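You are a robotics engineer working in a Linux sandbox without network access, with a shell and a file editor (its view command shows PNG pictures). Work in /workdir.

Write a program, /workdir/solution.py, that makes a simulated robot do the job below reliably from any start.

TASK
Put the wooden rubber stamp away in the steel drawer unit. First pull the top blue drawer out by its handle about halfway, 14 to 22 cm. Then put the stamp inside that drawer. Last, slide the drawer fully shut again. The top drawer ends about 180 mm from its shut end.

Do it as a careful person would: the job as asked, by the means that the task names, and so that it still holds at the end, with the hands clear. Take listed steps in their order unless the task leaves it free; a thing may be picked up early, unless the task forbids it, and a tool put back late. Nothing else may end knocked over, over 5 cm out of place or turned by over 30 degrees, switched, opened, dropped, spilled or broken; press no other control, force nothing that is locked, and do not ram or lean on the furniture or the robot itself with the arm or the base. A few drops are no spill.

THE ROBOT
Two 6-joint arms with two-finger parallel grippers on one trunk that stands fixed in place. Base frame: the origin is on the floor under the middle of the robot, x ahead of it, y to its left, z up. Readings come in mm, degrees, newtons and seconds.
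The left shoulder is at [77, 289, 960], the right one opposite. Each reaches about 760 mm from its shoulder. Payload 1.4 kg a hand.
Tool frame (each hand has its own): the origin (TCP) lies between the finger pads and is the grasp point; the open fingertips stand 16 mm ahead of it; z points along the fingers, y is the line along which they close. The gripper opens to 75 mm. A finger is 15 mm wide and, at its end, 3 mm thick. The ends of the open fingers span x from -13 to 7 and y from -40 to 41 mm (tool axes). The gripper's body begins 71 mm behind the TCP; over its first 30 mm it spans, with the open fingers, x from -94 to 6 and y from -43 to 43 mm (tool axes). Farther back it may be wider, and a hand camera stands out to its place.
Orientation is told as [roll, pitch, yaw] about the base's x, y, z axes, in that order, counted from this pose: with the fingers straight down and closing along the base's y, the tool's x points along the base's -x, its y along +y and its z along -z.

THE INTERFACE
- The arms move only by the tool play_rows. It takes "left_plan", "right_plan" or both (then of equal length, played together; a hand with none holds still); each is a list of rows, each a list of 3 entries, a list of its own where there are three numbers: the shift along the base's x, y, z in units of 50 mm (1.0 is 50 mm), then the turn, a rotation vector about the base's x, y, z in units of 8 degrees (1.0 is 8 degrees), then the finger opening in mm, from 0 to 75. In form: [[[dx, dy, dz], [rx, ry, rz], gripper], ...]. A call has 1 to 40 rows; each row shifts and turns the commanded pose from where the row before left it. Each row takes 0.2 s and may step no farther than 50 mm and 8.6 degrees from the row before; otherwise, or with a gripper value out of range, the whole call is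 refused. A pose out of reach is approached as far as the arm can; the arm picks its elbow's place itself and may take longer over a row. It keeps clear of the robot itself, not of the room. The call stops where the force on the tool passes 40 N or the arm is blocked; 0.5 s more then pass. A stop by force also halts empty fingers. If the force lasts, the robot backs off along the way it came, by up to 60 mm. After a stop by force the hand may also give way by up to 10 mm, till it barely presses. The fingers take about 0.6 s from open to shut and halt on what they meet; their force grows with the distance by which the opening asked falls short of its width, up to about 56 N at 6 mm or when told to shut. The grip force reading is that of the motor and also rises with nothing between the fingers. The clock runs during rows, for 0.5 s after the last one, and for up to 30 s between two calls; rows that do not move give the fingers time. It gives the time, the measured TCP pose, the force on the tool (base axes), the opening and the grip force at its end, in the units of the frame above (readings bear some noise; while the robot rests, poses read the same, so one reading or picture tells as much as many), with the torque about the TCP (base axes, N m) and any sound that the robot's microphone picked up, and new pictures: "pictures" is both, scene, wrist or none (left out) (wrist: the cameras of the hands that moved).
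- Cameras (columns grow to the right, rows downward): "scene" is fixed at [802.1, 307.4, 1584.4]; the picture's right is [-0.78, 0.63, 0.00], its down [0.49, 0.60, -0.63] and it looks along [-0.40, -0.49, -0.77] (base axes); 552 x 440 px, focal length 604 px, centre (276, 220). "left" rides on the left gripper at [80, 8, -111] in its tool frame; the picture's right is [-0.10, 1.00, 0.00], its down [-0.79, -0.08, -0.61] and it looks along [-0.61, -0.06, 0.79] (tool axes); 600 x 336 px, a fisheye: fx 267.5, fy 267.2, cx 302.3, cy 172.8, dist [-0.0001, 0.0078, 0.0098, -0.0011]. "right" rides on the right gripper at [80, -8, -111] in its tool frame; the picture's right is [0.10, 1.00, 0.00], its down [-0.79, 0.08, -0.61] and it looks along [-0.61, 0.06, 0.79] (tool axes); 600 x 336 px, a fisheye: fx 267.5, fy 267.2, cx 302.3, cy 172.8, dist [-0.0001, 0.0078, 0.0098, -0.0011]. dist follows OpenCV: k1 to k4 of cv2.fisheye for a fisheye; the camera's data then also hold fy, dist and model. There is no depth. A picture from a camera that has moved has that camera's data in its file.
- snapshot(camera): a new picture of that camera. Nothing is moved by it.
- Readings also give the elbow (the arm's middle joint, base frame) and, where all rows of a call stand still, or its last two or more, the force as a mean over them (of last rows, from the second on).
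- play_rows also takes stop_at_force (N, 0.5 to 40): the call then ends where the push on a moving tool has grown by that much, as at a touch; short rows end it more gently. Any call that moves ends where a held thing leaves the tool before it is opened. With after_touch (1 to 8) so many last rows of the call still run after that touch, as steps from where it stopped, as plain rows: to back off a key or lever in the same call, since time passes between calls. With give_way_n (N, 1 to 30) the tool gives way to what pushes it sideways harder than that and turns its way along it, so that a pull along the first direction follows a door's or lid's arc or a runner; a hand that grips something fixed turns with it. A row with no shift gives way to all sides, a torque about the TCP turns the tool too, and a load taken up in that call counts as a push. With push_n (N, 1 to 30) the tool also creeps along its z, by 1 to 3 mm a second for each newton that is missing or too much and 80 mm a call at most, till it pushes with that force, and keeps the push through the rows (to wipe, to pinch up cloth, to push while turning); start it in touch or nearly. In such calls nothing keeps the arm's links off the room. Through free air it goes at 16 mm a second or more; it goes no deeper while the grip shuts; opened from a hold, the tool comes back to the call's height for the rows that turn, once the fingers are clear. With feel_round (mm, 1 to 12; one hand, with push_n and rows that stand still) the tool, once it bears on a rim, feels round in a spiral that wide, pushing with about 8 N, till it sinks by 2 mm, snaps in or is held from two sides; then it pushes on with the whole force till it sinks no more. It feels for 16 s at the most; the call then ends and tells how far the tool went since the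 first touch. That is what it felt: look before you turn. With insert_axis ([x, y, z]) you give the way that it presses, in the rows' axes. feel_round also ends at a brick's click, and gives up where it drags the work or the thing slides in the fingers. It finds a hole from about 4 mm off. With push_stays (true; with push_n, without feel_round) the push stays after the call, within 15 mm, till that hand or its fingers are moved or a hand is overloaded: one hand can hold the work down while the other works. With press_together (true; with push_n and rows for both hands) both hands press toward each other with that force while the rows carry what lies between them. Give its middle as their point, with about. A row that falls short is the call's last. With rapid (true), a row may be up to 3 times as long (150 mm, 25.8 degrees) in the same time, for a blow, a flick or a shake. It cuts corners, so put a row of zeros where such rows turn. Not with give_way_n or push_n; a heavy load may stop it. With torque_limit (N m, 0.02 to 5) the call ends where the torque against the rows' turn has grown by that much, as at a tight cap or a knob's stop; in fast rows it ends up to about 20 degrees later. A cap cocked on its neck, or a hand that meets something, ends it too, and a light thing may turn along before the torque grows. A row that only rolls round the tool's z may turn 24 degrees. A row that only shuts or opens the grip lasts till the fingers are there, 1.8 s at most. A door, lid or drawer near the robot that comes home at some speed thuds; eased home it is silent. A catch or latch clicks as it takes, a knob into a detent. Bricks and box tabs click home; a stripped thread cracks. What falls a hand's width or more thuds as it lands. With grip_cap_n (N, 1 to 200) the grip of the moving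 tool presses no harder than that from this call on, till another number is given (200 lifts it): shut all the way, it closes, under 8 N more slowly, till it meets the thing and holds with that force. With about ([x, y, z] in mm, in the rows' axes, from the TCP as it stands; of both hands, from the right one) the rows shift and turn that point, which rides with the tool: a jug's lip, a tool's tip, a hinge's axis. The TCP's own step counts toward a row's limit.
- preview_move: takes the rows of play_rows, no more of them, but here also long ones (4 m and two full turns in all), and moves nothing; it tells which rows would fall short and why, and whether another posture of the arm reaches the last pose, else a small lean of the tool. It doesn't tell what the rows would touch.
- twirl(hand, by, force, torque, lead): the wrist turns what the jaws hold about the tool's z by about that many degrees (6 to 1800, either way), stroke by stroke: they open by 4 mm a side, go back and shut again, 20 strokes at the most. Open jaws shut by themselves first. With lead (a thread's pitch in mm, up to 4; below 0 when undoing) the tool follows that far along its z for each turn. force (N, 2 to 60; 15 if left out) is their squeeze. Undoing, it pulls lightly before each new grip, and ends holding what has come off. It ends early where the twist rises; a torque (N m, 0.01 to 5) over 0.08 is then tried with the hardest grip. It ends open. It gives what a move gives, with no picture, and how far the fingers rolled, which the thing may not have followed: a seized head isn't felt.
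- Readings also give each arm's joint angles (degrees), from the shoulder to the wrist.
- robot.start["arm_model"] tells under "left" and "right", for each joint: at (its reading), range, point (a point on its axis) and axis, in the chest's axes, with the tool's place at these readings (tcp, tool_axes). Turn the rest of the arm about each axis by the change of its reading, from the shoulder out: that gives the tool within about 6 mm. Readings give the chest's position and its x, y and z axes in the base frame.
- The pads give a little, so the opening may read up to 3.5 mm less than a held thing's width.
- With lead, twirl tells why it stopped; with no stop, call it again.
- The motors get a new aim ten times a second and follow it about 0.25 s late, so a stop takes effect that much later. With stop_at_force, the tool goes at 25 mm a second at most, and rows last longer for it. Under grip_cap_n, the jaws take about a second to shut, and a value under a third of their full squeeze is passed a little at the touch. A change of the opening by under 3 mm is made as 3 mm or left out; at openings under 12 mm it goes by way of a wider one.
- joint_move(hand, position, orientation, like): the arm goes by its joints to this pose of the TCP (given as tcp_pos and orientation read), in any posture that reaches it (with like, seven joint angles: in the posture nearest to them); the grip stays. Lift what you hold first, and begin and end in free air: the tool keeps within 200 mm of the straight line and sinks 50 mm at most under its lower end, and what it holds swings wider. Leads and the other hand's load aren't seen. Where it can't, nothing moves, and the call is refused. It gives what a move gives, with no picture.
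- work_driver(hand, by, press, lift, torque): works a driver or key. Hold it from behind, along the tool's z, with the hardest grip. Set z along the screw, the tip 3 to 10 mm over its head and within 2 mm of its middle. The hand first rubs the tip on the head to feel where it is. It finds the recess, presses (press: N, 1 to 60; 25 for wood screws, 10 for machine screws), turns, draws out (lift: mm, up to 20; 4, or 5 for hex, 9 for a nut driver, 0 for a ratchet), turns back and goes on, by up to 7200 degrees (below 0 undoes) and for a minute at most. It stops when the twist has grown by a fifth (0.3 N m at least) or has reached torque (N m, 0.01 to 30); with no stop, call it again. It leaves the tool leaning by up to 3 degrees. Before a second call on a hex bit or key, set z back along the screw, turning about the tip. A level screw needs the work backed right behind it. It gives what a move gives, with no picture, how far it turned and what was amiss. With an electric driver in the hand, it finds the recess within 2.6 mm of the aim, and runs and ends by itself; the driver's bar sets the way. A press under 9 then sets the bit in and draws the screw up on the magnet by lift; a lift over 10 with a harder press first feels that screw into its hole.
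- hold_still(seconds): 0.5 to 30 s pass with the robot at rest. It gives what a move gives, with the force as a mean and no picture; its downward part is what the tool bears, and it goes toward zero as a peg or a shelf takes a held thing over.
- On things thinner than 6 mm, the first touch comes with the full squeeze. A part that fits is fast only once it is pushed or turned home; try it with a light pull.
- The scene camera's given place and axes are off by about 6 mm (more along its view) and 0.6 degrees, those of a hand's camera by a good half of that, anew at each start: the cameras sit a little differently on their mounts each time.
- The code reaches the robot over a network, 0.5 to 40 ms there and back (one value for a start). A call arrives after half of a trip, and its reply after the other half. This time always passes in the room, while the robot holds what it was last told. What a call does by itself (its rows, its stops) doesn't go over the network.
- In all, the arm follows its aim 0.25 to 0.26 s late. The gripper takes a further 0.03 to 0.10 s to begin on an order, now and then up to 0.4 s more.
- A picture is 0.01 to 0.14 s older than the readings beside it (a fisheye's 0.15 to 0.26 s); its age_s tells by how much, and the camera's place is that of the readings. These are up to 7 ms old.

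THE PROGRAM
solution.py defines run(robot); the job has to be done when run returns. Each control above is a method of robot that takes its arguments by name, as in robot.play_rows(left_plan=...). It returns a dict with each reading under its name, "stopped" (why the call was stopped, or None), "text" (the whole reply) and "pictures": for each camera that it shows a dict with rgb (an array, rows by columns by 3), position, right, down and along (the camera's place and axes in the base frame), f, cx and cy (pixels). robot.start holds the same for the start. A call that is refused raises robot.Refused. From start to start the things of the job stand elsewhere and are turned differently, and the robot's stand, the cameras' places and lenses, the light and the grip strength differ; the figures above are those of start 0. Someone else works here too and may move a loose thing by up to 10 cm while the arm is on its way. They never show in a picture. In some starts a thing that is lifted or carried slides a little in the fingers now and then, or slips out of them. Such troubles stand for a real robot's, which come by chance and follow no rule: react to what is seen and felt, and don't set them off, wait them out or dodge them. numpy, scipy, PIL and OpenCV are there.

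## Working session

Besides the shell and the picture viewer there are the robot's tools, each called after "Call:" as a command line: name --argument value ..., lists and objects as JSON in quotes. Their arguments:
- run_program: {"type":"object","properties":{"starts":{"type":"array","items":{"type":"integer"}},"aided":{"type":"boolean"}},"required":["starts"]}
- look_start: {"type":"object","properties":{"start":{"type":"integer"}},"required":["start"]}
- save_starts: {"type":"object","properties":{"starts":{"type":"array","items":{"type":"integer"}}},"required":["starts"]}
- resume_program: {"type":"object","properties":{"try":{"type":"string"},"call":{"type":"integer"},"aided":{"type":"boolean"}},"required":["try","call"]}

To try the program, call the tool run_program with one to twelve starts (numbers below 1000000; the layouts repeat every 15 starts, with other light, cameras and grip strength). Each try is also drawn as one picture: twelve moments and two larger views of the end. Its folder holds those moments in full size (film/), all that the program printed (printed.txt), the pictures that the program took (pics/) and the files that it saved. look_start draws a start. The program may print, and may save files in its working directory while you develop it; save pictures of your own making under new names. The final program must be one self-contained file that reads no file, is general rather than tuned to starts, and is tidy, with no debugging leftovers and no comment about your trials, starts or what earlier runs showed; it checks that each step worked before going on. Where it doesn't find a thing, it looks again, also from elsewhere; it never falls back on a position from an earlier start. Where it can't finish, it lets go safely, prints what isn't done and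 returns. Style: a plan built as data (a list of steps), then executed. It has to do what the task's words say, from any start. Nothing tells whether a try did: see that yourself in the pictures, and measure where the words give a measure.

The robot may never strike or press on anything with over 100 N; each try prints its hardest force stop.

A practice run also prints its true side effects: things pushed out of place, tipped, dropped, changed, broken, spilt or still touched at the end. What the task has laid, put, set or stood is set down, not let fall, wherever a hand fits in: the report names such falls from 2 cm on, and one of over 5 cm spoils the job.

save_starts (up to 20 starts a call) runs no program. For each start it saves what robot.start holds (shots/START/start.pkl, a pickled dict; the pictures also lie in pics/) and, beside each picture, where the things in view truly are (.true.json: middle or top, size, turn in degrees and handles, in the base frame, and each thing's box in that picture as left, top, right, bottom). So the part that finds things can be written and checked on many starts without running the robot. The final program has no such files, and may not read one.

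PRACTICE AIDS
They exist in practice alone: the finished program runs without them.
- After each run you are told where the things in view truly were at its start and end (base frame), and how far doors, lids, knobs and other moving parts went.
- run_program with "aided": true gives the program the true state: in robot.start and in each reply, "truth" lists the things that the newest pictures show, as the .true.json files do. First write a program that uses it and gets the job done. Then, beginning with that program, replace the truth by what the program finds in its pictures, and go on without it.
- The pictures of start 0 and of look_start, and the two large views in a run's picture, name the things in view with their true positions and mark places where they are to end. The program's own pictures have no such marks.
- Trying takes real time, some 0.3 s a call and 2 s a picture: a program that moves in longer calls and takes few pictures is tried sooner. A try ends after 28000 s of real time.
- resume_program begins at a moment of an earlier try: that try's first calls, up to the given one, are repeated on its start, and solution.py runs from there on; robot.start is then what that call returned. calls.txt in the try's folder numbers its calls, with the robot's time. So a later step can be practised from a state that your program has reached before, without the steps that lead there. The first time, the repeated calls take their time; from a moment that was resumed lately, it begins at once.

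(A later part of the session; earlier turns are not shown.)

```bash
cd /workdir && cat src/a_head.py src/i_cell.py src/j_plan.py
```

```text
"""Put the rubber stamp away in the top drawer of the steel drawer unit.

Lengths are in mm. The unit's frame has its origin on the floor under the middle of the shut
handles; u points out of the drawer fronts, v to the right of one who faces them, z up.
"""
import collections
import itertools
import re

import cv2
import numpy as np
from scipy.optimize import least_squares
from scipy.spatial.distance import cdist
from scipy.spatial.transform import Rotation

HANDS = ("left", "right")
EX, EY, EZ = np.eye(3)
TOOL_DOWN = np.diag([-1.0, 1.0, -1.0])

# The drawer unit.
TOP_Z, SLAB_Z = 745.0, 725.0
SLAB_FRONT, SLAB_BACK, SLAB_HALF = -33.5, -556.0, 225.0
FRONT_U, PANEL_BACK, FRONT_HALF = -36.0, -53.0, 218.0
PANEL_TOP, PANEL_BOTTOM, FRONTS_BOTTOM = 716.0, 528.0, 80.0
BAR_Z, MID_BAR_Z, LOW_BAR_Z = 632.0, 435.0, 212.0
BAR_HALF, BAR_RADIUS = 80.5, 6.0
LABEL_Z, MID_LABEL_Z, LOW_LABEL_Z = 688.0, 495.0, 289.0
LABEL_HALF_V, LABEL_HALF_Z = 41.0, 12.2
FLOOR_Z, WELL_RIM_Z, WELL_HALF, WELL_FRONT, WELL_BACK = 545.0, 650.0, 186.0, -62.0, -436.0

KNOB_RADIUS = 16.0      # of the stamp

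# Finger openings.
OPEN, AROUND_BAR, ROUND_KNOB, OFF_KNOB, SHUT = 75.0, 34.0, 66.0, 50.0, 0.0

JOINT_LAG = np.radians((0.5, 1.6, 1.0, 1.0, 0.6, 0.6))      # the most by which friction holds each joint back

# Clearances.
STAND_GAP = 6.0         # the least distance of an arm from the robot's stand
ARM_GAP = 22.0          # the least distance between the arms
TRANSIT_ROOM = 28.0     # room kept on the way between two pieces of work

# Moving the drawer.
PULL = 180.0            # how far the drawer is to come out
PULL_ENOUGH = 154.0     # how far is enough where room is short
PULL_RANGE = (145.0, 214.0)
HANDLE = (0.0, BAR_Z)                   # u and z of the shut drawer's handle
RIM = (FRONT_U + 10, PANEL_TOP - 5)     # and of a line just before its front panel's upper edge
NUDGE = 110.0           # the hand's way when it pushes at the rim
HOOKED = 11.0           # from the bar to the TCP when one finger of the half-open hand pulls
PUSHING = 15.0          # from the bar to the TCP when the shut fingers push
PUSHED_AT = 4.0         # that distance as the readings of the loaded arm have it
STRETCH = 5.0           # the readings run this far ahead of a hand that moves the drawer
WRIST_YIELD = 3.5       # degrees by which the wrist gives way to the drawer's drag
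STALL_YIELD = 6.0       # degrees by which it gives way at the shut drawer

# Moving the stamp.
HOVER = 75.0            # the hand looks from this far before it takes the stamp
CARRY_ABOVE = 25.0      # the stamp is carried this far above the unit's top
KNOB_IN_TOOL = np.array([-3.0, 0.0, -5.0])
FINGERTIPS = np.array([[(x, y, 16.0) for x in range(-13, 8, 5)] for y in range(-30, 31, 6)])    # as they open

OUT_OF_REACH = "out of reach"
SHORT_ROW = re.compile(OUT_OF_REACH + r".*?row (\d+)(?:.*?short by ([\d.]+) mm and ([\d.]+) degrees)?")


class Failure(Exception):
    """A step can't be finished."""


# ---------------------------------------------------------------- geometry

def turn(vector):
    return Rotation.from_rotvec(vector).as_matrix()


def turn_deg(axis, degrees):
    return turn(np.radians(degrees) * axis)


def turn_between(start, end):
    """The rotation vector that takes the axes `start` to the axes `end`."""
    return Rotation.from_matrix(end @ start.T).as_rotvec()


def unit(vectors):
    return vectors / (np.linalg.norm(vectors, axis=-1, keepdims=True) + 1e-12)


class Pose:
    """A place with its axes (as columns); `a @ b` chains poses, `a(points)` maps points."""

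    def __init__(self, place=(0.0, 0.0, 0.0), axes=np.eye(3)):
        self.p, self.R = np.array(place, float), np.array(axes, float)

    def __call__(self, points):
        return np.asarray(points, float) @ self.R.T + self.p

    def __matmul__(self, other):
        return Pose(self(other.p), self.R @ other.R)

    def inverse(self):
        return Pose(-self.R.T @ self.p, self.R.T)

    def shifted(self, shift):
        return Pose(self.p + shift, self.R)

    def nudged(self, step, pivot):
        """Turned about `pivot` by step[3:6] and shifted by step[:3]."""
        rotation = turn(step[3:6])
        return Pose(rotation @ (self.p - pivot) + pivot + step[:3], rotation @ self.R)

    def toward(self, other, share):
        return Pose(self.p + share * (other.p - self.p), turn(share * turn_between(self.R, other.R)) @ self.R)

    def apart(self, other):
        """The distance (mm) and the angle (degrees) to another pose."""
        return np.linalg.norm(other.p - self.p), np.degrees(np.linalg.norm(turn_between(self.R, other.R)))


def floor_pose(x, y, yaw):
    return Pose((x, y, 0.0), turn(yaw * EZ))


def ray_box(origin, rays, low, high):
    """Where each ray enters a box (inf for a miss), and the axis of the face that it enters."""
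    rays = np.where(np.abs(rays) < 1e-7, 1e-7, rays)
    first, second = (low - origin) / rays, (high - origin) / rays
    near = np.minimum(first, second)
    enter, leave = near.max(-1), np.maximum(first, second).min(-1)
    return np.where((enter < leave) & (enter > 0), enter, np.inf), near.argmax(-1)


def box_distance(points, low, high):
    """How far points are from a box; below 0 inside it."""
    gaps = [np.maximum(float(low[i]) - points[..., i], points[..., i] - float(high[i])) for i in range(3)]
    return np.sqrt(sum(np.maximum(gap, 0) ** 2 for gap in gaps)) + np.minimum(np.max(gaps, 0), 0)


def box(u, v, z):
    return np.array([u[0], v[0], z[0]], float), np.array([u[1], v[1], z[1]], float)


def unit_boxes(opening):
    """The body, the top slab, the top drawer's front panel and the lower panels."""
    wide = (-FRONT_HALF, FRONT_HALF)
    return [box((SLAB_BACK, PANEL_BACK), wide, (0, SLAB_Z)),
            box((SLAB_BACK, SLAB_FRONT), (-SLAB_HALF, SLAB_HALF), (SLAB_Z, TOP_Z)),
            box((PANEL_BACK + opening, FRONT_U + opening), wide, (PANEL_BOTTOM, PANEL_TOP)),
            box((PANEL_BACK, FRONT_U), wide, (FRONTS_BOTTOM, PANEL_BOTTOM))]


def well_walls(opening):
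    """The side walls of the top drawer."""
    return [box((WELL_BACK + opening, WELL_FRONT + opening), sides, (FLOOR_Z, WELL_RIM_Z))
            for sides in ((-WELL_HALF - 8, -WELL_HALF), (WELL_HALF, WELL_HALF + 8))]


def well_floor(opening):
    return box((WELL_BACK + opening, PANEL_BACK + opening), (-WELL_HALF - 8, WELL_HALF + 8), (PANEL_BOTTOM, FLOOR_Z))


PLATFORM = box((-97, 163), (-430, 430), (798, 859))
STAND = [PLATFORM, box((-70, 70), (-70, 70), (0, 800)), box((-90, 0), (-40, 40), (850, 1600))]


def stand_distance(points):
    """How far points of the base frame are from the robot's own platform, column and mast."""
    return np.min([box_distance(points, *part) for part in STAND], 0)


def behind_platform(origin, rays):
    return np.isfinite(ray_box(origin, rays, PLATFORM[0] - 8, PLATFORM[1] + 8)[0])


def tool_pose(reading, hand):
    axes = Rotation.from_euler("xyz", reading[hand + "_orientation"], degrees=True).as_matrix()
    return Pose(reading[hand + "_tcp_pos"], axes @ TOOL_DOWN)


# ---------------------------------------------------------------- what is known of the workplace

class Cell:
    """The robot, its hands and all that has been seen so far."""

    def __init__(self, robot):
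        self.robot, self.reading = robot, robot.start
        self.unit = None
        self.opening = 0.0
        self.scene_camera = None
        self.stamp = None
        self.clutter, self.floor = Clutter(), DrawerFloor()
        self.hands = [Hand(self, name) for name in HANDS]
        self.lenses = {name: View(robot.start, name) for name in HANDS}
        self.worker = None      # the hand at work
        self.cramped = None     # the hand whose last pull ended at the robot's stand
        self.slipped = False    # whether the stamp has just left the fingers
        self.tried_axes = []    # the tool's axes in earlier reaches for the stamp

    def partner(self, hand):
        return self.hands[1 - self.hands.index(hand)]

    def employ(self, hand):
        """Clears the way for one hand."""
        self.partner(hand).park()
        self.worker = hand

    def view(self, camera):
        return View({**self.reading, "pictures": self.robot.snapshot(camera=camera)["pictures"]}, camera)

    def furniture(self, opening):
        """The unit with its open drawer, and the room beside it, where other furniture may stand."""
        beside = [box((SLAB_BACK, -80), sides, (0, 800)) for sides in ((-900, -330), (330, 900))]
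        return unit_boxes(opening) + beside + (well_walls(opening) + [well_floor(opening)] if opening > 30 else [])

    def obstacles(self):
        """What a travelling hand keeps clear of; the stamp may be anywhere on the top till it is put away."""
        handle = box((FRONT_U + self.opening, BAR_RADIUS + self.opening), (-87, 87), (BAR_Z - 6, BAR_Z + 6))
        boxes = self.furniture(self.opening) + self.clutter.boxes() + [handle]
        if not (self.stamp and self.stamp.in_drawer):
            height = self.stamp.pose(STAMP_POINTS)[:, 2].max() if self.stamp else TOP_Z + np.ptp(STAMP_POINTS[:, 2])
            boxes.append(box((SLAB_BACK, SLAB_FRONT - 15), (-SLAB_HALF, SLAB_HALF), (TOP_Z, height)))
        return boxes

    def look(self, hand, slide=0.0, enough=Match.places_camera):
        """Takes a picture with a hand and corrects its pose by the unit's edges.

        Gives the view, the camera's pose in the unit's frame, and whether the match was `enough`.
        With `slide`, the drawer may be about that far from where it is believed.
        """
        hand.play([], rest=1)
        view = self.view(hand.name)
        near = hand.seen_at is not None and np.all(np.less(hand.seen_at.apart(view.tool), (130, 25)))
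        guess, fit = hand.pose() @ view.mount, UnitFit(view)
        shift, degrees, tries = (4, 1.5, 3) if near else (8, 3, 6)
        match = fit.solve(guess, self.opening, shift, degrees, slide, tries)
        if hand.held is not None:       # over the drawer few edges show, so a new twist needs good evidence
            steady = fit.solve(guess, self.opening, 4, 0.3, 3.0, 2)
            match = steady if enough(steady) and 1.4 * steady.score() > match.score() else match
        if slide and not enough(match):
            match = fit.solve(guess, fit.scan(match.camera), shift, degrees, 8.0, tries)
        if not enough(match) or not hand.learn(view, match.camera):
            return view, guess, False
        self.clutter.add(view, match.camera)
        self.opening = match.opening if slide else self.opening
        return view, match.camera, True

    def look_for_stamp(self):
        """Looks with the fixed camera; gives the sighting, or None."""
        view = self.view("scene")
        sighting = find_stamp(view, self.scene_camera, self.opening)
        return sighting if sighting and sighting.share_seen > 0.8 and sighting.overlap > 0.68 else None


# ---------------------------------------------------------------- choosing hands and poses

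def grid(*values):
    """Every combination of the values, as one array for each."""
    return [column.ravel().astype(float) for column in np.meshgrid(*values, indexing="ij")]


def turns_about(axis, degrees):
    return turn(np.radians(degrees)[..., None] * axis)


def handle_axes(flip, lean, sway):
    """Fingers from above that close across the bar: leaning out from the front and swaying along the bar."""
    return turns_about(EY, lean) @ turns_about(EZ, -90 * flip) @ TOOL_DOWN @ turns_about(EY, sway)


def at_bar(axes, flip, along, opening, out=0.0, back=0.0, bar=HANDLE):
    """The tool's places with the bar between the pads, or `out` mm behind them, or `back` mm ahead of them."""
    spots = np.stack(np.broadcast_arrays(opening + bar[0], along, bar[1]), -1)
    return spots + (flip * out)[..., None] * axes[..., 1] + (3 - back) * axes[..., 2]


HandleGrip = collections.namedtuple("HandleGrip", "hand flip lean sway along out reach bar", defaults=[HANDLE])


def grip_pose(grip, opening, back=0.0):
    flip, lean, sway = np.array([grip.flip, grip.lean, grip.sway])
    axes = handle_axes(flip, lean, sway)
    return Pose(at_bar(axes, flip, grip.along, opening, grip.out, back, grip.bar), axes)


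def grip_variants(like, sways, leans):
    """Grips to choose from, as arrays of flip, sway, along and lean; with `like`, only the lean is free."""
    if like:
        return grid([like.flip], [like.sway], [like.along], leans)
    return grid((1, -1), sways, (-35, 0, 35), leans)


def plan_pull(cell, like=None):
    """The hand and grip for the handle, and how far out that grip can pull."""
    flip, sway, along, lean = grip_variants(like, range(-30, 31, 10), range(6, 49, 3))
    axes, things = handle_axes(flip, lean, sway), cell.clutter.boxes()
    cost = 0.004 * np.abs(lean - 27) + 0.003 * np.abs(sway) + 0.001 * np.abs(along)
    choices = []
    for hand in [like.hand] if like else cell.hands:
        def margins(opening, back, width):
            return hand.pose_margins(at_bar(axes, flip, along, opening, back=back), axes, width,
                                     cell.furniture(opening) + things)

        span = np.linalg.norm((cell.unit(PULL * EX) - hand.arm.base)[:2])
        hook_cost = 0.0015 * span + 0.8 * (hand is cell.cramped)        # a far-stretched arm gives way more
        least = np.min([margins(cell.opening, back, AROUND_BAR) for back in (0, 35, 70)], 0)
        for reach in np.arange(PULL - 90, PULL + 1, 15):
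            least = np.min([least, margins(reach + 15, 0, 2 * BAR_RADIUS), margins(reach + 3, 53, AROUND_BAR)], 0)
            worth = np.minimum(least, 1.4) - cost - (reach < PULL) * (hook_cost + 0.002 * (PULL - reach))
            best = worth.argmax()
            choices.append((worth[best], least[best],
                            HandleGrip(hand, flip[best], lean[best], sway[best], along[best], 0.0, reach)))
    _, margin, grip = max(choices, key=lambda choice: choice[0])
    if margin < 0.1:
        raise Failure("neither hand reaches the handle")
    return grip


def plan_hook(cell, grip):
    """Near the robot's stand: how to go on, more upright, with one finger behind the bar. None if no further."""
    flip, lean, sway = grid([grip.flip], np.arange(-2, grip.lean + 1, 1.0), grip.sway + np.array((-10, 0, 10, 20)))
    axes = handle_axes(flip, lean, sway)
    for reach in np.arange(PULL, cell.opening + 4, -4):
        places = at_bar(axes, flip, grip.along, reach, out=HOOKED)
        margins = np.min([grip.hand.pose_margins(places, axes, AROUND_BAR, cell.furniture(reach), 12.0),
                          grip.hand.pose_margins(places + 3 * EX, axes, AROUND_BAR, []),
                          grip.hand.pose_margins(places - 50 * axes[:, :, 2], axes, AROUND_BAR, []) + 0.4], 0)
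        best = (np.minimum(margins, 1.2) - 0.004 * np.abs(sway - grip.sway)).argmax()
        if margins[best] > np.interp(reach, (PULL - 24, PULL - 4), (0.1, 0.7)):
            return grip._replace(lean=lean[best], sway=sway[best], out=HOOKED, reach=reach)
    return None


def push_lean(first_lean, travelled):
    """A hand that has to begin upright leans out as the drawer makes room."""
    return np.clip(first_lean + travelled / 3.6, first_lean, np.maximum(first_lean, 26))


def plan_push(cell, like=None):
    """The hand and pose from which shut fingers push on the handle, or on the rim if the handle leaves no room."""
    flip, sway, along, lean = grip_variants(like, range(-50, 51, 10), range(-14, 33, 2))
    cost = 0.008 * np.abs(lean - 24) + 0.004 * np.abs(sway) + 0.001 * np.abs(along)
    stand_off = PUSHING + 4 + 1.1 * np.maximum(-lean, 0)
    things, choices = cell.clutter.boxes(), []
    bars = [HANDLE, RIM] if cell.opening > NUDGE + 25 else [HANDLE]
    for hand, bar in [(like.hand, like.bar)] if like else itertools.product(cell.hands, bars):
        def margins(opening, out, back=0, yielded=0, gives=0):
            axes = handle_axes(flip, push_lean(lean, cell.opening - opening) - yielded, sway)
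            return hand.pose_margins(at_bar(axes, flip, along, opening, out, back, bar), axes, SHUT,
                                     cell.furniture(max(opening - gives, 0)) + things)

        reach = cell.opening - NUDGE if bar == RIM else 0.0
        least = np.min([margins(cell.opening, stand_off, back) for back in (0, 30, 60)]
                       + [margins(opening, PUSHING, gives=12) for opening in np.linspace(cell.opening, reach, 5)]
                       + [margins(reach, PUSHED_AT, -4, STALL_YIELD, reach), margins(reach, PUSHING + 25, 60)], 0)
        worth = np.minimum(least, 1.3) - cost + 0.15 * (hand is cell.worker) - 0.35 * (bar == RIM)
        best = worth.argmax()
        choices.append((worth[best], least[best],
                        HandleGrip(hand, flip[best], lean[best], sway[best], along[best], stand_off[best], reach, bar)))
    _, margin, grip = max(choices, key=lambda choice: choice[0])
    if margin < -0.3:
        raise Failure("neither hand reaches the open drawer's handle")
    return grip


def plan_set_down(cell, hand, held, level, yaws=np.arange(0, 360, 15)):
    """The best tool pose for setting the stamp down in the drawer, its worth and its margin.

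    `held` is the stamp's pose in the tool frame, and `level` are tool axes with which it would rest.
    """
    far, near = SLAB_FRONT + 45, WELL_FRONT + cell.opening - 42
    yaw, u, v = grid(yaws, np.linspace(far, max(near, far), 5), np.arange(-140, 141, 10))
    axes = turns_about(EZ, yaw) @ level
    corners = (Pose(axes=level) @ held)(STAMP_POINTS)
    middle = np.append((corners.min(0) + corners.max(0))[:2] / 2, corners[:, 2].min())
    spots = np.stack([u, v, 0 * u + FLOOR_Z], -1)
    places = spots - turns_about(EZ, yaw) @ middle
    boxes = unit_boxes(cell.opening) + well_walls(cell.opening) + cell.clutter.boxes()
    lowest = held(SOLE) if (level @ held.R)[2, 2] > 0.7 else FINGERTIPS
    soles = lowest @ axes.transpose(0, 2, 1)[:, None] + places[:, None, None]
    walls = np.min([u - SLAB_FRONT, WELL_FRONT + cell.opening - u, WELL_HALF - np.abs(v)], 0)
    least = np.minimum((walls - np.linalg.norm((corners - middle)[:, :2], axis=1).max()) / 10, 1.4)
    for rise in (0, 50, 110, 170, TOP_Z + CARRY_ABOVE - FLOOR_Z):
        alive = least > -0.2
        margins = hand.pose_margins(places[alive] + rise * EZ, axes[alive], OFF_KNOB, boxes)
        least[alive] = np.minimum(least[alive], margins)
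    roll = hand.arm.solve(*hand.as_read(places, axes))[0][:, 5]
    cost = 0.001 * np.abs(u - (far + near) / 2) + 0.05 * np.abs(roll) + (least < 0.3)
    worth = least - cost - cell.floor.unsteadiness(soles - cell.opening * EX)
    best = worth.argmax()
    return Pose(places[best], axes[best]), worth[best], least[best]


def plan_carry(cell, hand, goal):
    """Tool poses on a clear way to `goal` that keeps the stamp level, and over the unit or its drawer."""
    start, shares = hand.pose(), np.linspace(0, 1, 30)[:, None]
    swing = goal.R @ start.R.T
    yaw = np.arctan2(swing[1, 0] - swing[0, 1], swing[0, 0] + swing[1, 1])
    tilts = turn(shares * turn_between(turn(yaw * EZ) @ start.R, goal.R))
    boxes = unit_boxes(cell.opening) + cell.clutter.boxes(cautious=True)
    ways = []
    for way_round, bend, rise, lateness in itertools.product((0, 1), (0, -1, 1), (0, 150), (1, 2.5, 0.5)):
        bulge = (goal.p - start.p) * (bend, -bend, 0) / 2 + rise * EZ
        places = start.p + shares * (goal.p - start.p) + 2 * shares * (1 - shares) * bulge
        axes = tilts @ turn(shares ** lateness * (yaw - way_round * np.sign(yaw) * 2 * np.pi) * EZ) @ start.R
        margin = hand.pose_margins(places, axes, hand.gap(), boxes)[2:-2].min()
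        overhang = np.max((np.abs(places[:, 1]) - WELL_HALF + 40) * (places[:, 0] > SLAB_FRONT - 30), initial=0)
        cost = 0.1 * way_round + 0.05 * abs(bend) + 0.003 * rise + 0.02 * (lateness != 1) + 0.01 * overhang
        ways.append((min(margin, 1.2) - cost, margin, places, axes))
    _, margin, places, axes = max(ways, key=lambda way: way[0])
    if margin < -0.2:
        raise Failure("no clear way from the stamp to the drawer")
    return [Pose(*pose) for pose in zip(places, axes)]


def pick_pose(sighting, axes):
    """The tool's pose for taking the stamp by its knob; at a lying stamp the fingertips stay off the surface."""
    place = sighting.pose.p - axes @ KNOB_IN_TOOL
    if sighting.rest != "standing":
        place = sighting.pose.p - axes @ (KNOB_IN_TOOL[0], 0, 3)
    return Pose(place, axes)


def pick_way(sighting, pose):
    """The poses from which the hand looks at the stamp and goes down to it."""
    if not sighting.in_drawer:
        return [pose.shifted(-back * pose.R[:, 2]) for back in (HOVER, 36, 0)]
    return [pose.shifted(rise * EZ) for rise in (TOP_Z + 50 - pose.p[2], 120, HOVER, 0)]


def pick_width(sighting):
    return OFF_KNOB if sighting.in_drawer else ROUND_KNOB


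def block_margin(sighting, pose):
    """The margin between the stamp's block and the fingers, whose backs slope up towards the tool's -x."""
    x, _, z = (pose.inverse() @ sighting.pose)(BLOCK).T
    return np.maximum(x - 10, (z - 17 + 0.9 * np.maximum(-13 - x, 0)) / 1.35).min() / 10


def plan_pick(cell, sighting):
    """The hand and tool axes that can take the stamp and set it down in the drawer."""
    standing = sighting.rest == "standing"
    shank = sighting.pose.R[:, 2]
    yaws = np.arange(0, 360, 15.0) if standing else \
        np.degrees(np.arctan2(shank[1], shank[0])) + np.array([0, 180, -20, 160, 20, 200])
    boxes = unit_boxes(cell.opening)[1:3] + well_walls(cell.opening) + cell.clutter.boxes(cautious=True)
    options = []
    for hand, sway, lean in itertools.product(cell.hands, range(-40, 41, 10), (0, -8, 8, -16, 16)):
        axes = turns_about(EZ, yaws) @ TOOL_DOWN @ turn_deg(EY, sway) @ turn_deg(EX, lean)
        ways = [pick_way(sighting, pick_pose(sighting, one)) for one in axes]
        places = np.array([[pose.p for pose in way + [way[-1].shifted(CARRY_ABOVE * EZ)]] for way in ways])
        least = hand.pose_margins(places, np.repeat(axes[:, None], places.shape[1], 1), pick_width(sighting),
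                                  boxes, 15.0 if standing else 11.0).min(1)
        if not standing:
            least = np.minimum(least, [block_margin(sighting, way[-1]) for way in ways])
        roll = hand.arm.solve(*hand.as_read(places[:, -1], axes))[0][:, 5]
        cost = 0.006 * abs(sway) + 0.012 * abs(lean) + 0.06 * np.abs(roll) + 0.1 * (hand is not cell.worker)
        for earlier in cell.tried_axes:
            cost += 0.15 * (np.linalg.norm(turn_between(earlier, axes), axis=1) < np.radians(25))
        worth = np.minimum(least, 1.5) - cost
        for best in np.argsort(-worth)[:1 if standing else 2]:
            options.append((worth[best], least[best], hand, axes[best]))
    chosen = (-np.inf, None, None)
    for worth, least, hand, axes in sorted(options, key=lambda option: -option[0])[:30]:
        if least < 0.15 or min(worth, 1.2) + 0.2 * worth <= chosen[0]:
            continue
        held = pick_pose(sighting, axes).inverse() @ sighting.pose
        _, place_worth, place_margin = plan_set_down(cell, hand, held, axes, np.arange(0, 360, 30))
        total = min(worth, place_worth) + 0.2 * worth
        if place_margin > 0.15 and total > chosen[0]:
            chosen = (total, hand, axes)
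    if chosen[1] is None:
        raise Failure("neither hand can take the stamp to the drawer")
    return chosen[1:]


def plan_view(cell, targets, avoid=()):
    """The hand and the pose above the unit whose camera sees the points `targets` best."""
    middle = np.mean(targets, 0)
    yaw, tilt, back, height = grid(np.arange(0, 360, 20), (0, -15), (0, 50, 100, 150), (840, 880, 930))
    axes = turns_about(EZ, yaw) @ TOOL_DOWN @ turns_about(EY, tilt)
    places = middle * (1, 1, 0) + back[:, None] * axes[:, :, 0] * (1, 1, 0) + height[:, None] * EZ
    choices = []
    for hand in cell.hands:
        view = cell.lenses[hand.name]
        cameras = places + axes @ view.mount.p
        pixels = view.project((targets - cameras[:, None]) @ (axes @ view.mount.R))
        shown = view.shows(pixels)
        shown &= ~behind_platform(cell.unit(cameras)[:, None], (targets - cameras[:, None]) @ cell.unit.R.T)
        for part in unit_boxes(cell.opening)[1:3]:
            shown &= ray_box(cameras[:, None], targets - cameras[:, None], *part)[0] > 1
        margins = hand.pose_margins(places, axes, hand.width, cell.obstacles(), TRANSIT_ROOM)
        effort = np.linalg.norm(hand.arm.solve(*hand.as_read(places, axes))[0] - hand.angles(), axis=1)
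        cost = 0.08 * effort + 0.0005 * height + 3 * np.maximum(1 - margins, 0)
        worth = shown.mean(1) + 0.2 * (hand is cell.worker) - cost
        for earlier in avoid:
            worth -= np.linalg.norm(cameras - earlier, axis=1) < 90
        best = worth.argmax()
        choices.append((worth[best], margins[best], hand, Pose(places[best], axes[best])))
    _, margin, hand, pose = max(choices, key=lambda choice: choice[0])
    if margin < 0.5:
        raise Failure("no place to look from")
    return hand, pose
```

```bash
cd /workdir && cat src/e_stamp.py src/h_hand.py z_fault.py z_dev.py
```

```text
# ---------------------------------------------------------------- finding the stamp

def ring(radius, z, count=16):
    angles = np.arange(count) * 2 * np.pi / count
    return np.stack([radius * np.cos(angles), radius * np.sin(angles), np.full(count, float(z))], -1)


def brick(half_x, ys, zs):
    return np.array(list(itertools.product((-half_x, half_x), ys, zs)), float)


# The stamp's parts, each as the corners of a convex body. The origin is the middle of the knob,
# z points up the grip and x along the block. All but the label and the rubber die are of wood.
KNOB = np.vstack([ring(KNOB_RADIUS * np.cos(up), KNOB_RADIUS * np.sin(up), 20)
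                  for up in np.radians(range(-30, 91, 15))] + [ring(6.5, -25)])
NECK = np.vstack([ring(8.5, -44), ring(6.5, -25)])
BLOCK = brick(31, (-13.5, 13.5), (-57, -44))
LABEL = brick(26.5, (13.5,), (-55, -46))
DIE = brick(29, (-11, 11), (-62, -57))
STAMP_POINTS = np.vstack([KNOB, NECK, BLOCK, DIE])
SOLE = np.array([[(x, y, -57.0) for x in range(-30, 31, 5)] for y in range(-18, 19, 6)])     # lines along the block
STAMP_MIDDLE = np.array([0.0, 0.0, -28.0])
RESTS = [("standing", np.eye(3))] + [(kind, turn_deg(axis, side * degrees)) for side in (1, -1)
                                     for kind, axis, degrees in (("on its side", EX, 87), ("on its end", EY, 72))]


def wood_share(view):
    """Per pixel, from 0 to 1: how much it has the colour of the stamp's wood."""
    warm, yellow = -view.green_red, -view.blue_green
    wooden = (warm > 0.35 * yellow) & (warm < 1.45 * yellow) & (warm < 0.5) & (yellow < 0.72)
    return (np.clip((warm + yellow - 0.13) / 0.34, 0, 1) * wooden).astype(np.float32)


def centroid(image):
    moments = cv2.moments(image)
    return np.array([moments["m10"], moments["m01"]]) / (moments["m00"] + 1e-6)


class StampFit:
    """Matches the stamp's outline with one patch of wood colour in a view."""

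    def __init__(self, view, camera, wood, patch, seen):
        self.view, self.camera = view, camera
        rows, columns = np.nonzero(patch)
        self.middle = np.array([columns.mean(), rows.mean()])
        margin = int(1.2 * np.sqrt(len(rows))) + 6
        self.corner = np.maximum([columns.min() - margin, rows.min() - margin], 0)
        window = np.s_[self.corner[1]:rows.max() + margin, self.corner[0]:columns.max() + margin]
        self.zoom = int(np.clip(90 / np.sqrt(len(rows)), 1, 4))
        self.wood, self.seen = (cv2.resize(layer[window].astype(np.float32), None, fx=self.zoom, fy=self.zoom)
                                for layer in (wood * cv2.dilate(patch, np.ones((5, 5), np.uint8)), seen))
        self.wood *= self.seen
        self.area = self.wood.sum()

    def outline(self, stamp):
        """Where wood would show with the stamp at this pose; the parts are painted from far to near."""
        _, side, height = stamp.inverse()(self.camera.p)
        grip, block = [(KNOB, 1), (NECK, 1)], [(BLOCK, 1)] + ([(LABEL, 0)] if side > LABEL[0, 1] else [])
        parts = grip + block + [(DIE, 0)] if height < BLOCK[0, 2] else block + grip
        drawn = np.zeros(self.wood.shape, np.uint8)
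        for corners, wooden in parts:
            pixels = (self.view.pixels(self.camera, stamp(corners)) - self.corner + 0.5) * self.zoom - 0.5
            cv2.fillConvexPoly(drawn, cv2.convexHull(np.round(pixels * 8).astype(np.int32)), wooden, cv2.LINE_8, 3)
        return drawn > 0

    def overlap(self, stamp):
        drawn = self.outline(stamp)
        common = self.wood[drawn].sum()
        return common / (self.seen[drawn].sum() + self.area - common + 1e-6)

    def share_seen(self, stamp):
        pixels = self.view.pixels(self.camera, stamp(STAMP_POINTS))
        return float(sample(self.seen, (pixels - self.corner) * self.zoom).mean())

    def resting(self, support_z, rest, yaw):
        """The stamp at rest on a level surface, with the middle of its outline on that of the patch."""
        axes = turn(yaw * EZ) @ rest
        middle = axes @ STAMP_MIDDLE
        height = support_z - (STAMP_POINTS @ axes.T)[:, 2].min() + middle[2]

        def under(pixel):
            ray = self.camera.R @ self.view.rays(pixel)
            return Pose(self.camera.p + ray * (height - self.camera.p[2]) / min(ray[2], -1e-3) - middle, axes)

        drawn = self.outline(under(self.middle)) * self.seen
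        return under(self.middle + (centroid(self.wood) - centroid(drawn)) / self.zoom if drawn.any() else self.middle)

    def refine(self, stamp, moves, costs=None):
        """Pattern search along `moves` (rows of shift and turn); `costs` hold it near where it began."""
        costs = np.zeros(len(moves)) if costs is None else np.asarray(costs)

        def score(amounts):
            return self.overlap(stamp.nudged(amounts @ moves, stamp.p)) - costs @ amounts ** 2

        amounts = np.zeros(len(moves))
        best = score(amounts)
        for size in (2, 1, 0.5, 0.25, 0.12):
            for _ in range(8):
                before = best
                for step in size * np.vstack([np.eye(len(moves)), -np.eye(len(moves))]):
                    tried = score(amounts + step)
                    if tried > best:
                        best, amounts = tried, amounts + step
                if best <= before:
                    break
        return stamp.nudged(amounts @ moves, stamp.p), best

    def at_rest(self, support_z):
        """The best pose at rest on a surface: (overlap, kind of rest, pose)."""
        sight = self.camera.R @ self.view.rays(self.middle)
        moves = np.array([[3, 0, 0, 0, 0, 0], [0, 3, 0, 0, 0, 0], [0, 0, 0, 0, 0, 0.15], [*(3 * sight), 0, 0, 0]])
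        found = []
        for kind, rest in RESTS:
            guesses = [self.resting(support_z, rest, yaw) for yaw in np.radians(range(0, 360, 20))]
            overlaps = np.array([self.overlap(guess) for guess in guesses])
            peaks = overlaps * (overlaps >= np.maximum(np.roll(overlaps, 1), np.roll(overlaps, -1)))
            for index in np.argsort(peaks + overlaps)[-3 if kind == "standing" else -2:]:
                stamp, overlap = self.refine(guesses[index], moves, (0, 0, 0, 0.004))
                found.append((overlap, kind, stamp))
        return max(found, key=lambda fit: fit[0])


def wood_patches(view, camera):
    """A StampFit for each of the larger patches of wood colour in a view."""
    wood = wood_share(view)
    mask = cv2.morphologyEx(((wood > 0.5) & (view.usable > 0)).astype(np.uint8), cv2.MORPH_OPEN, np.ones((2, 2)))
    robot = (view.light < np.log(75)) & (np.abs(view.blue_red) < 0.2) & (view.mount is None)
    seen = (view.usable > 0) & ~(cv2.morphologyEx(robot.astype(np.uint8), cv2.MORPH_OPEN, np.ones((7, 7))) > 0)
    patches = {}
    for gap in (5, 9 if view.mount is None else 23):        # the label may part the knob from the rest
        _, labels, stats, _ = cv2.connectedComponentsWithStats(cv2.dilate(mask, np.ones((gap, gap), np.uint8)))
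        for label in 1 + np.argsort(-stats[1:, cv2.CC_STAT_AREA])[:8]:
            patch = mask * (labels == label)
            patches[patch.sum()] = patch
    return [StampFit(view, camera, wood, patch, seen) for size, patch in patches.items() if size >= 60]


StampSighting = collections.namedtuple("StampSighting", "pose rest in_drawer overlap share_seen")


def find_stamp(view, camera, opening):
    """The stamp at rest on the unit's top or in its drawer, or None."""
    over_top = box((SLAB_BACK, SLAB_FRONT + 15), (-SLAB_HALF - 15, SLAB_HALF + 15), (0, 2000))
    over_well = box((WELL_BACK + opening, WELL_FRONT + opening), (-WELL_HALF, WELL_HALF), (0, 2000))
    supports = [(False, TOP_Z, over_top)] + ([(True, FLOOR_Z, over_well)] if opening > 60 else [])
    found = []
    for fit in wood_patches(view, camera):
        for in_drawer, support_z, region in supports:
            guess = fit.resting(support_z, np.eye(3), 0.0)
            if box_distance(guess.p, *region) > 40 or fit.overlap(guess) < 0.15:
                continue
            overlap, rest, stamp = fit.at_rest(support_z)
            middle = stamp(STAMP_MIDDLE)
            hidden = any(ray_box(camera.p, middle - camera.p, *part)[0] < 1 for part in unit_boxes(opening)[1:3])
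            if overlap > 0.55 and not hidden and box_distance(middle, *region) < 0:
                found.append(StampSighting(stamp, rest, in_drawer, overlap, fit.share_seen(stamp)))
    return max(found, key=lambda sighting: sighting.overlap * min(1, sighting.share_seen + 0.3), default=None)


def follow_stamp(view, camera, guess):
    """The stamp's pose near where it is expected, whether it rests or is held, and the overlap with the picture."""
    wood, near = wood_share(view), np.zeros(view.usable.shape, np.uint8)
    cv2.fillConvexPoly(near, cv2.convexHull(view.pixels(camera, guess(STAMP_POINTS)).astype(np.int32)), 1)
    patch = (wood > 0.5) * view.usable * cv2.dilate(near, np.ones((51, 51), np.uint8))
    if patch.sum() < 200:
        return guess, 0.0
    across = unit(np.cross(guess.p - camera.p, camera.R[:, 1]))
    shifts = np.array([across, unit(np.cross(across, guess.p - camera.p)), unit(guess.p - camera.p)])
    moves = np.block([[3 * shifts, np.zeros((3, 3))], [np.zeros((3, 3)), 0.1 * guess.R.T]])
    return StampFit(view, camera, wood, patch, view.usable).refine(guess, moves, (0, 0, 0.004, 0.003, 0.003, 0.001))


class Hand:
    """One arm: its commanded pose, how far its readings are off, and its moves."""

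    def __init__(self, cell, name):
        self.cell, self.name = cell, name
        self.arm = Arm(cell.reading, name)
        self.command = self.read()
        self.width = float(np.clip(cell.reading[name + "_width"], 0, OPEN))
        self.shift, self.twist = np.zeros(3), np.eye(3)
        self.seen_at = None
        self.held, self.trail = None, []
        self.parked = False

    def read(self):
        return tool_pose(self.cell.reading, self.name)

    def gap(self):
        return self.cell.reading[self.name + "_width"]

    def pose(self):
        """Where the tool really is, in the unit's frame."""
        read = self.read()
        return self.cell.unit.inverse() @ Pose(read.p + self.shift, self.twist @ read.R)

    def as_read(self, places, axes):
        """What the readings would be with the tool at these poses of the unit's frame."""
        return self.cell.unit(places) - self.shift, self.twist.T @ self.cell.unit.R @ axes

    def aim(self, pose):
        return Pose(*self.as_read(pose.p, pose.R))

    def learn(self, view, camera):
        """Takes the readings' error from the camera's pose in the unit's frame, unless it is too large to be true."""
        real = self.cell.unit @ camera @ view.mount.inverse()
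        if np.any(np.greater(real.apart(view.tool), (35, 11))):
            return False
        self.shift, self.twist, self.seen_at = real.p - view.tool.p, real.R @ view.tool.R.T, view.tool
        return True

    def angles(self):
        return self.arm.solve(self.command.p, self.command.R)[0]

    def spheres(self, angles, width):
        """The centres of the arm's spheres as the readings would have them, their real centres, and their radii."""
        places, axes, links, link_radii = self.arm.forward(angles)
        parts, part_radii = gripper_spheres(width, self.held)
        levers = np.concatenate([links - places[..., None, :], np.einsum("...ij,kj->...ki", axes, parts)], -2)
        read = places[..., None, :] + levers
        levers *= 220 / np.maximum(np.linalg.norm(levers, axis=-1, keepdims=True), 220)   # it twists in the wrist
        real = read + self.shift + levers @ (self.twist - np.eye(3)).T
        return read.astype(np.float32), real.astype(np.float32), np.r_[link_radii, part_radii]

    def margins(self, angles, width, boxes, room=15.0, other=True):
        """For each limit or obstacle and each set of joint angles, the clearance as a share of a comfortable one."""
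        read, real, radii = self.spheres(angles, width)
        stand = np.minimum(stand_distance(read), stand_distance(real))
        shares = [self.arm.slack(angles) / 10, ((stand - radii).min(-1) - STAND_GAP) / 12]
        real = self.cell.unit.inverse()(real).astype(np.float32)
        shares += [(box_distance(real, *part) - radii).min(-1) / room for part in boxes]
        if other:
            partner = self.cell.partner(self)
            centres, _, partner_radii = partner.spheres(partner.angles(), partner.width)
            gaps = cdist(read.reshape(-1, 3), centres) - partner_radii
            shares.append(((gaps.min(-1).reshape(read.shape[:-1]) - radii).min(-1) - ARM_GAP) / 20)
        return np.array(shares)

    def pose_margins(self, places, axes, width, boxes, room=15.0):
        """The least margin of each tool pose in the unit's frame, with the other arm taken as out of the way."""
        places, axes = self.as_read(places, axes)
        angles, slack = self.arm.solve(places, axes)
        margins = np.minimum(slack / 10, 0)
        margins[slack > 0] = self.margins(angles[slack > 0], width, boxes, room, other=False).min(0)
        return margins

    def play(self, poses, width=None, rest=0, **options):
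        """Plays commanded poses as rows; gives why the call was stopped, or None."""
        self.width = self.width if width is None else float(width)
        self.parked = False
        way = [self.command, *poses]
        way += way[-1:] * rest
        while len(way) > 1:
            legs = list(zip(way[:40], way[1:]))
            rows = [row(start, end, self.width) for start, end in legs]
            reply = self.cell.reading = self.cell.robot.play_rows(**{self.name + "_plan": rows}, **options)
            if reply["stopped"]:
                self.command = self.read()
                return reply["stopped"]
            short = SHORT_ROW.search(reply["text"])
            if short:
                start, end = legs[int(short[1]) - 1]
                missed = np.array(short.groups("inf")[1:], float) / np.maximum(start.apart(end), 1e-3)
                self.command = end.toward(start, min(missed.max(), 1))
                return OUT_OF_REACH
            way = way[len(legs):]
            self.command = way[0]
        return None

    def line(self, goal, step, **options):
        """A straight move of the commanded pose, at most `step` mm a row, eased at both ends."""
        distance, degrees = self.command.apart(goal)
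        return self.play([self.command.toward(goal, share) for share in eased(max(distance / step, degrees / 6))],
                         **options)

    def move(self, pose, step=15, **options):
        """A straight move through free air to a pose of the unit's frame."""
        self.check(self.line(self.aim(pose), step, **options))

    def trace(self, poses, step):
        """A move along poses of the unit's frame, the first of which is where the hand is."""
        way = [self.command] + [self.aim(pose) for pose in poses[1:]]
        run = np.cumsum([0] + [max(np.divide(a.apart(b), (step, 6))) + 1e-6 for a, b in zip(way, way[1:])])
        marks = np.interp(eased(run[-1]) * run[-1], run, np.arange(len(way)))
        legs = np.minimum(marks.astype(int), len(way) - 2)
        return self.play([way[leg].toward(way[leg + 1], mark - leg) for leg, mark in zip(legs, marks)])

    def check(self, stopped):
        """After a move through free air: fails if the hand was stopped or is far from its command."""
        distance, degrees = self.read().apart(self.command)
        if stopped or distance > 22 or degrees > 6:
            raise Failure(f"the {self.name} hand didn't get there ({stopped or 'it fell short'})")

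    def settle(self, pose, tolerance):
        """Leads each joint on against its friction, to a pose of the unit's frame; gives the distance that is left."""
        goal = self.aim(pose)
        wanted = self.arm.solve(goal.p, goal.R)[0]
        for allowed in tolerance + np.arange(0, 2, 0.5):
            read = self.read()
            if np.all(np.less(read.apart(goal), (allowed, 2))):
                break
            actual, commanded = self.arm.solve(read.p, read.R)[0], self.angles()
            lead = np.sign(wanted - actual) * np.minimum(np.abs(commanded - actual), JOINT_LAG)
            commanded = np.where(np.abs(wanted - actual) > np.radians(0.15), wanted + lead, commanded)
            self.check(self.line(Pose(*self.arm.forward(commanded)[:2]), 14))
        return self.read().apart(goal)[0]

    def grip(self, width, **options):
        self.play([], width, rest=2, **options)

    def relax(self):
        """Takes the command back to where the tool is, so that the arm bears no load."""
        self.line(self.read(), 10)
        if self.read().apart(self.command)[0] > 20:
            self.command = self.read()      # the tool came along: it was the count of the rows that was off

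    def route(self, goal, boxes, width):
        """The corners, in joint space, of a short and clear way to the joint angles `goal`."""
        start, random = self.angles(), np.random.default_rng(0)
        ends = self.margins(np.array([start, goal]), width, boxes, TRANSIT_ROOM).T[..., None, None] - 0.05
        best = start + np.array([[0], [0.2], [0.8], [1]]) * (goal - start)
        shares = np.linspace(0, 1, 14)[:, None]
        for scatter in (0, 5, 12, 25, 40, 15, 8, 4, 2):
            noise = np.radians(scatter) * random.normal(size=(130 if scatter else 1, 4, 6))
            noise[:, 2] = random.choice((0, 0.7), (len(noise), 1)) * noise[:, 1] + 0.7 * noise[:, 2]
            noise[0] = noise[:, 0] = noise[:, 3] = 0
            corners = best + noise * random.choice((0, 1, 1), noise.shape)
            legs = np.diff(corners, axis=1)
            ways = (corners[:, :3, None] + shares * legs[:, :, None]).reshape(len(corners), -1, 6)
            needed = np.minimum(ends[0] + 3 * np.linalg.norm(ways - start, axis=-1),
                                ends[1] + 3 * np.linalg.norm(ways - goal, axis=-1))
            lack = np.maximum(np.minimum(needed, 1) - self.margins(ways, width, boxes, TRANSIT_ROOM), 0).max(0)
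            index = (lack.max(1) + lack.mean(1) + 0.12 * np.linalg.norm(legs, axis=-1).sum(1)).argmin()
            best = corners[index]
            if not scatter and not lack.any():
                break
        if lack[index].max() > 0.5:
            raise Failure(f"no clear way for the {self.name} hand")
        return best

    def travel(self, goal, width):
        """Goes round everything to a pose given as the readings would have it; slowly where room is short."""
        angles, slack = self.arm.solve(goal.p, goal.R)
        if slack < 0:
            raise Failure(f"the {self.name} hand can't reach its goal")
        boxes, narrow = self.cell.obstacles(), min(width, self.width)
        corners = self.route(angles, boxes, narrow)
        dense = np.vstack([np.linspace(a, b, 30, endpoint=False) for a, b in zip(corners, corners[1:])] + [angles])
        places, axes = self.arm.forward(dense)[:2]
        turns = Rotation.from_matrix(axes[1:] @ axes[:-1].transpose(0, 2, 1)).magnitude()
        rows = np.max([np.linalg.norm(np.diff(places, axis=0), axis=1) / 32, np.degrees(turns) / 7,
                       np.degrees(np.abs(np.diff(dense, axis=0))).max(1) / 8], 0)
        care = np.clip(3 - 1.4 * self.margins(dense[1:], narrow, boxes, TRANSIT_ROOM).min(0), 1, 2.5)
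        run = np.r_[0, np.cumsum(rows * care + 1e-6)]
        way = np.stack([np.interp(eased(run[-1]) * run[-1], run, joint) for joint in dense.T], -1)
        self.check(self.play([Pose(*pose) for pose in zip(*self.arm.forward(way)[:2])], narrow))
        if width > narrow + 3:
            self.grip(width)

    def park(self):
        """Goes up and out to its own side."""
        if not self.parked:
            options = np.radians([(np.sign(self.arm.base[1]) * heading, shoulder, elbow, 70, 0, 0) for heading in
                                  (30, 45, 15, 60) for shoulder, elbow in ((0, 95), (-15, 95), (-20, 85))])
            margins = self.margins(options, self.width, self.cell.obstacles(), 40.0).min(0)
            self.travel(Pose(*self.arm.forward(options[np.minimum(margins, 1).argmax()])[:2]), self.width)
            self.parked = True



# ======================= fault injection (development only)
_done, _rng, _fault = set(), None, None
def _once(name):
    if _fault != name or name in _done: return False
    _done.add(name); _say("  FAULT", name); return True
def _drop(hand):
    z = [[0, 0, 0], [0, 0, 0]]
    hand.cell.reading = hand.cell.robot.play_rows(**{hand.name + "_plan": [z + [44]] * 4 + [z + [0]] * 3})
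def _displaced(cell, s, low, high):
    for _ in range(200):
        m = _rng.normal(size=2); m *= _rng.uniform(low, high) / np.linalg.norm(m); p = s.pose.p + (*m, 0)
        if p[0] < SLAB_FRONT - 30 and abs(p[1]) < 195 and all(box_distance(np.array([p[0], p[1], 760]), *b) > 35 for b in cell.clutter.boxes()): break
    _say("  displaced by", m)
    return s._replace(pose=Pose(p, turn_deg(EZ, _rng.uniform(-30, 30)) @ s.pose.R))
_lfs = Cell.look_for_stamp
def _lfs2(c):
    s = _lfs(c)
    return _displaced(c, s, 60, 100) if s and _once("moved") else s
Cell.look_for_stamp = _lfs2
_ws = watch_stamp
_count = [0]
def watch_stamp(cell, hand):
    _count[0] += 1
    if _count[0] == 1 and _once("slip_lift"): _drop(hand)
    if _count[0] == 1 and _once("topple"):
        back = hand.command; axis = (hand.pose() @ hand.held).R[:, 0] @ cell.unit.R.T
        ways = [back.nudged(np.r_[0, 0, 8, np.radians(a) * axis], back.p) for a in (28, -28)]
        way = max(ways, key=lambda w: min(hand.margins(hand.arm.solve(w.p, w.R)[0], 44, unit_boxes(cell.opening) + cell.clutter.boxes()).min(), 1) + _rng.uniform(0, .1))
        hand.line(way, 10); _drop(hand); hand.line(back, 10)
    if _count[0] == 2 and _once("slip_over"): _drop(hand)
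    if _count[0] == 4 and _once("slip_low"): _drop(hand)
    return _ws(cell, hand)
_tr = Hand.trace
def _tr2(h, poses, step):
    if h.held is not None and _once("slip_carry"):
        k = int(_rng.integers(3, 16)); _tr(h, poses[:k + 1], step); _drop(h)
        return _tr(h, poses[k:], step)
    return _tr(h, poses, step)
Hand.trace = _tr2
_run2 = run
def run(robot):
    global _rng, _fault
    _rng = np.random.default_rng(int(np.asarray(robot.start["pictures"]["scene"]["rgb"]).sum()))
    _fault = FAULTS[int(_rng.integers(len(FAULTS)))]
    print("fault:", _fault)
    _run2(robot)


# ======================= development instrumentation (not part of the final program)
import pickle as _pk, time as _tm, traceback as _tb, builtins as _bi
np.set_printoptions(precision=1, suppress=True, linewidth=170)
_LOG, _EV, _F = [], [], open("trace.txt", "w") if False else None
def _say(*a):
    global _F
    if _F is None: _F = open("trace.txt", "w")
    _bi.print(*a, file=_F, flush=True)
def print(*a):
    _bi.print(*a); _say("PRINT", *a)
class _Spy:
    def __init__(s, robot):
        s._r, s.start, s.Refused = robot, robot.start, robot.Refused
        _LOG.append(("start", {}, robot.start))
    def __getattr__(s, name):
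        f = getattr(s._r, name)
        def call(**k):
            r = f(**k); _LOG.append((name, k, r)); return r
        return call
def _true(name):
    for _, _, r in _LOG[::-1][:2]:
        for t in r.get("truth", []):
            if t["name"] == name and "centre" in t: return t
def _trueunit():
    d = [t for t in _LOG[0][2].get("truth", []) if t["name"] == "top drawer" and "axis" in t]
    if not d: return None
    d = d[0]; a = np.round(np.arctan2(d["axis"][1], d["axis"][0]) / (np.pi / 4)) * np.pi / 4
    return floor_pose(d["handles"][0][0], d["handles"][0][1], a)
def _wrap(owner, name, after):
    f = getattr(owner, name) if not isinstance(owner, dict) else owner[name]
    def g(*a, **k):
        t = _tm.process_time(); r = f(*a, **k); after(r, _tm.process_time() - t, *a, **k); return r
    if isinstance(owner, dict): owner[name] = g
    else: setattr(owner, name, g)
def _play(r, dt, h, poses, *a, **k):
    rd = h.read(); R = h.cell.reading
    U = h.cell.unit.R if h.cell.unit else np.eye(3)
    d = _true("top drawer")
    extra = [l for l in R["text"].split("\n") if l and not l.startswith(("left_", "right_", "chest", "clock")) and "joints allow" not in l]
    _say(len(_LOG) - 1, h.name[0], "t%.1f" % R["clock"], "at", h.pose().p if h.cell.unit else rd.p, "lag", (rd.p - h.command.p) @ U, "%.1fd" % rd.apart(h.command)[1],
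         "F", np.array(R[h.name + "_force"]) @ U, "w", R[h.name + "_width"], "op", d and d.get("now"), r or "", extra or "")
_wrap(Hand, "play", _play)
def _solve(r, dt, fit, camera, opening, *a, **k):
    global _last; _last = r
_wrap(UnitFit, "solve", _solve)
def _look(r, dt, c, h, *a, **k):
    d = _true("top drawer")
    _EV.append(("look", len(_LOG) - 1, h.name, r[1].p, r[1].R, c.opening, r[2]))
    _say("  LOOK", len(_LOG) - 1, r[2], "n%.0f s%.2f m%.2f" % (_last.score(), _last.share(), _last.share(_last.moves)), "op %.1f" % c.opening, "true", d and d.get("now"), "shift", h.shift @ c.unit.R,
         "twist", np.degrees(Rotation.from_matrix(h.twist).as_rotvec()) @ c.unit.R, "%.1fs" % dt)
_wrap(Cell, "look", _look)
def _truestamp():
    t, U = _true("rubber stamp"), _trueunit()
    return t and U and U.inverse()(t["centre"])
def _mid(p):
    c = p(STAMP_POINTS); return (c.min(0) + c.max(0)) / 2
def _fs(r, dt, view, *a):
    _EV.append(("stamp", len(_LOG) - 1, view.name, r and (r.pose.p, r.pose.R)))
    _say("  STAMP", view.name, r and (_mid(r.pose), r.rest, r.in_drawer, round(float(r.overlap), 2), round(r.share_seen, 2)), "true", _truestamp(), "%.1fs" % dt)
_wrap(globals(), "find_stamp", _fs)
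def _fo(r, dt, view, camera, guess):
    tool = camera @ view.mount.inverse(); held = tool.inverse() @ r[0]
    _EV.append(("stamp", len(_LOG) - 1, view.name, (r[0].p, r[0].R)))
    _say("  FOLLOW", _mid(r[0]), "ov %.2f" % r[1], "in tool", held.p, "tilt %.1f" % np.degrees(np.arccos(min(r[0].R[2, 2], 1))), "true", _truestamp(), "%.1fs" % dt)
_wrap(globals(), "follow_stamp", _fo)
def _short(r):
    if isinstance(r, Hand): return r.name
    if isinstance(r, Pose): return (r.p, "z", r.R[:, 2].round(2).tolist(), "x", r.R[:, 0].round(2).tolist())
    if isinstance(r, np.ndarray) and r.shape == (3, 3): return ("z", r[:, 2].round(2).tolist(), "x", r[:, 0].round(2).tolist())
    if isinstance(r, tuple): return [_short(x) for x in r]
    if isinstance(r, list): return len(r)
    return round(float(r), 2) if isinstance(r, (float, np.floating, np.integer)) else r
for _n in [n for n in list(globals()) if n.startswith("plan_")]:
    _wrap(globals(), _n, lambda r, dt, *a, _n=_n, **k: None if _n == "plan_set_down" and len(a) > 4 else _say("  " + _n, _short(r), "%.1fs" % dt))
_wrap(Hand, "route", lambda r, dt, *a, **k: _say("  route %.1fs" % dt))
def _fu(r, dt, *a):
    U = _trueunit()
    _say("  UNIT", r and (r[0].p, [(v.name, round(w, 2)) for v, _, w in r[1]]), "err", r and U and np.array(r[0].apart(U)), "%.1fs" % dt)
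_wrap(globals(), "find_unit", _fu)
_run = run
def run(robot):
    try:
        _run(_Spy(robot))
    except Exception:
        print(_tb.format_exc()[-900:])
    _pk.dump((_LOG, _EV), open("log.pkl", "wb"))
```

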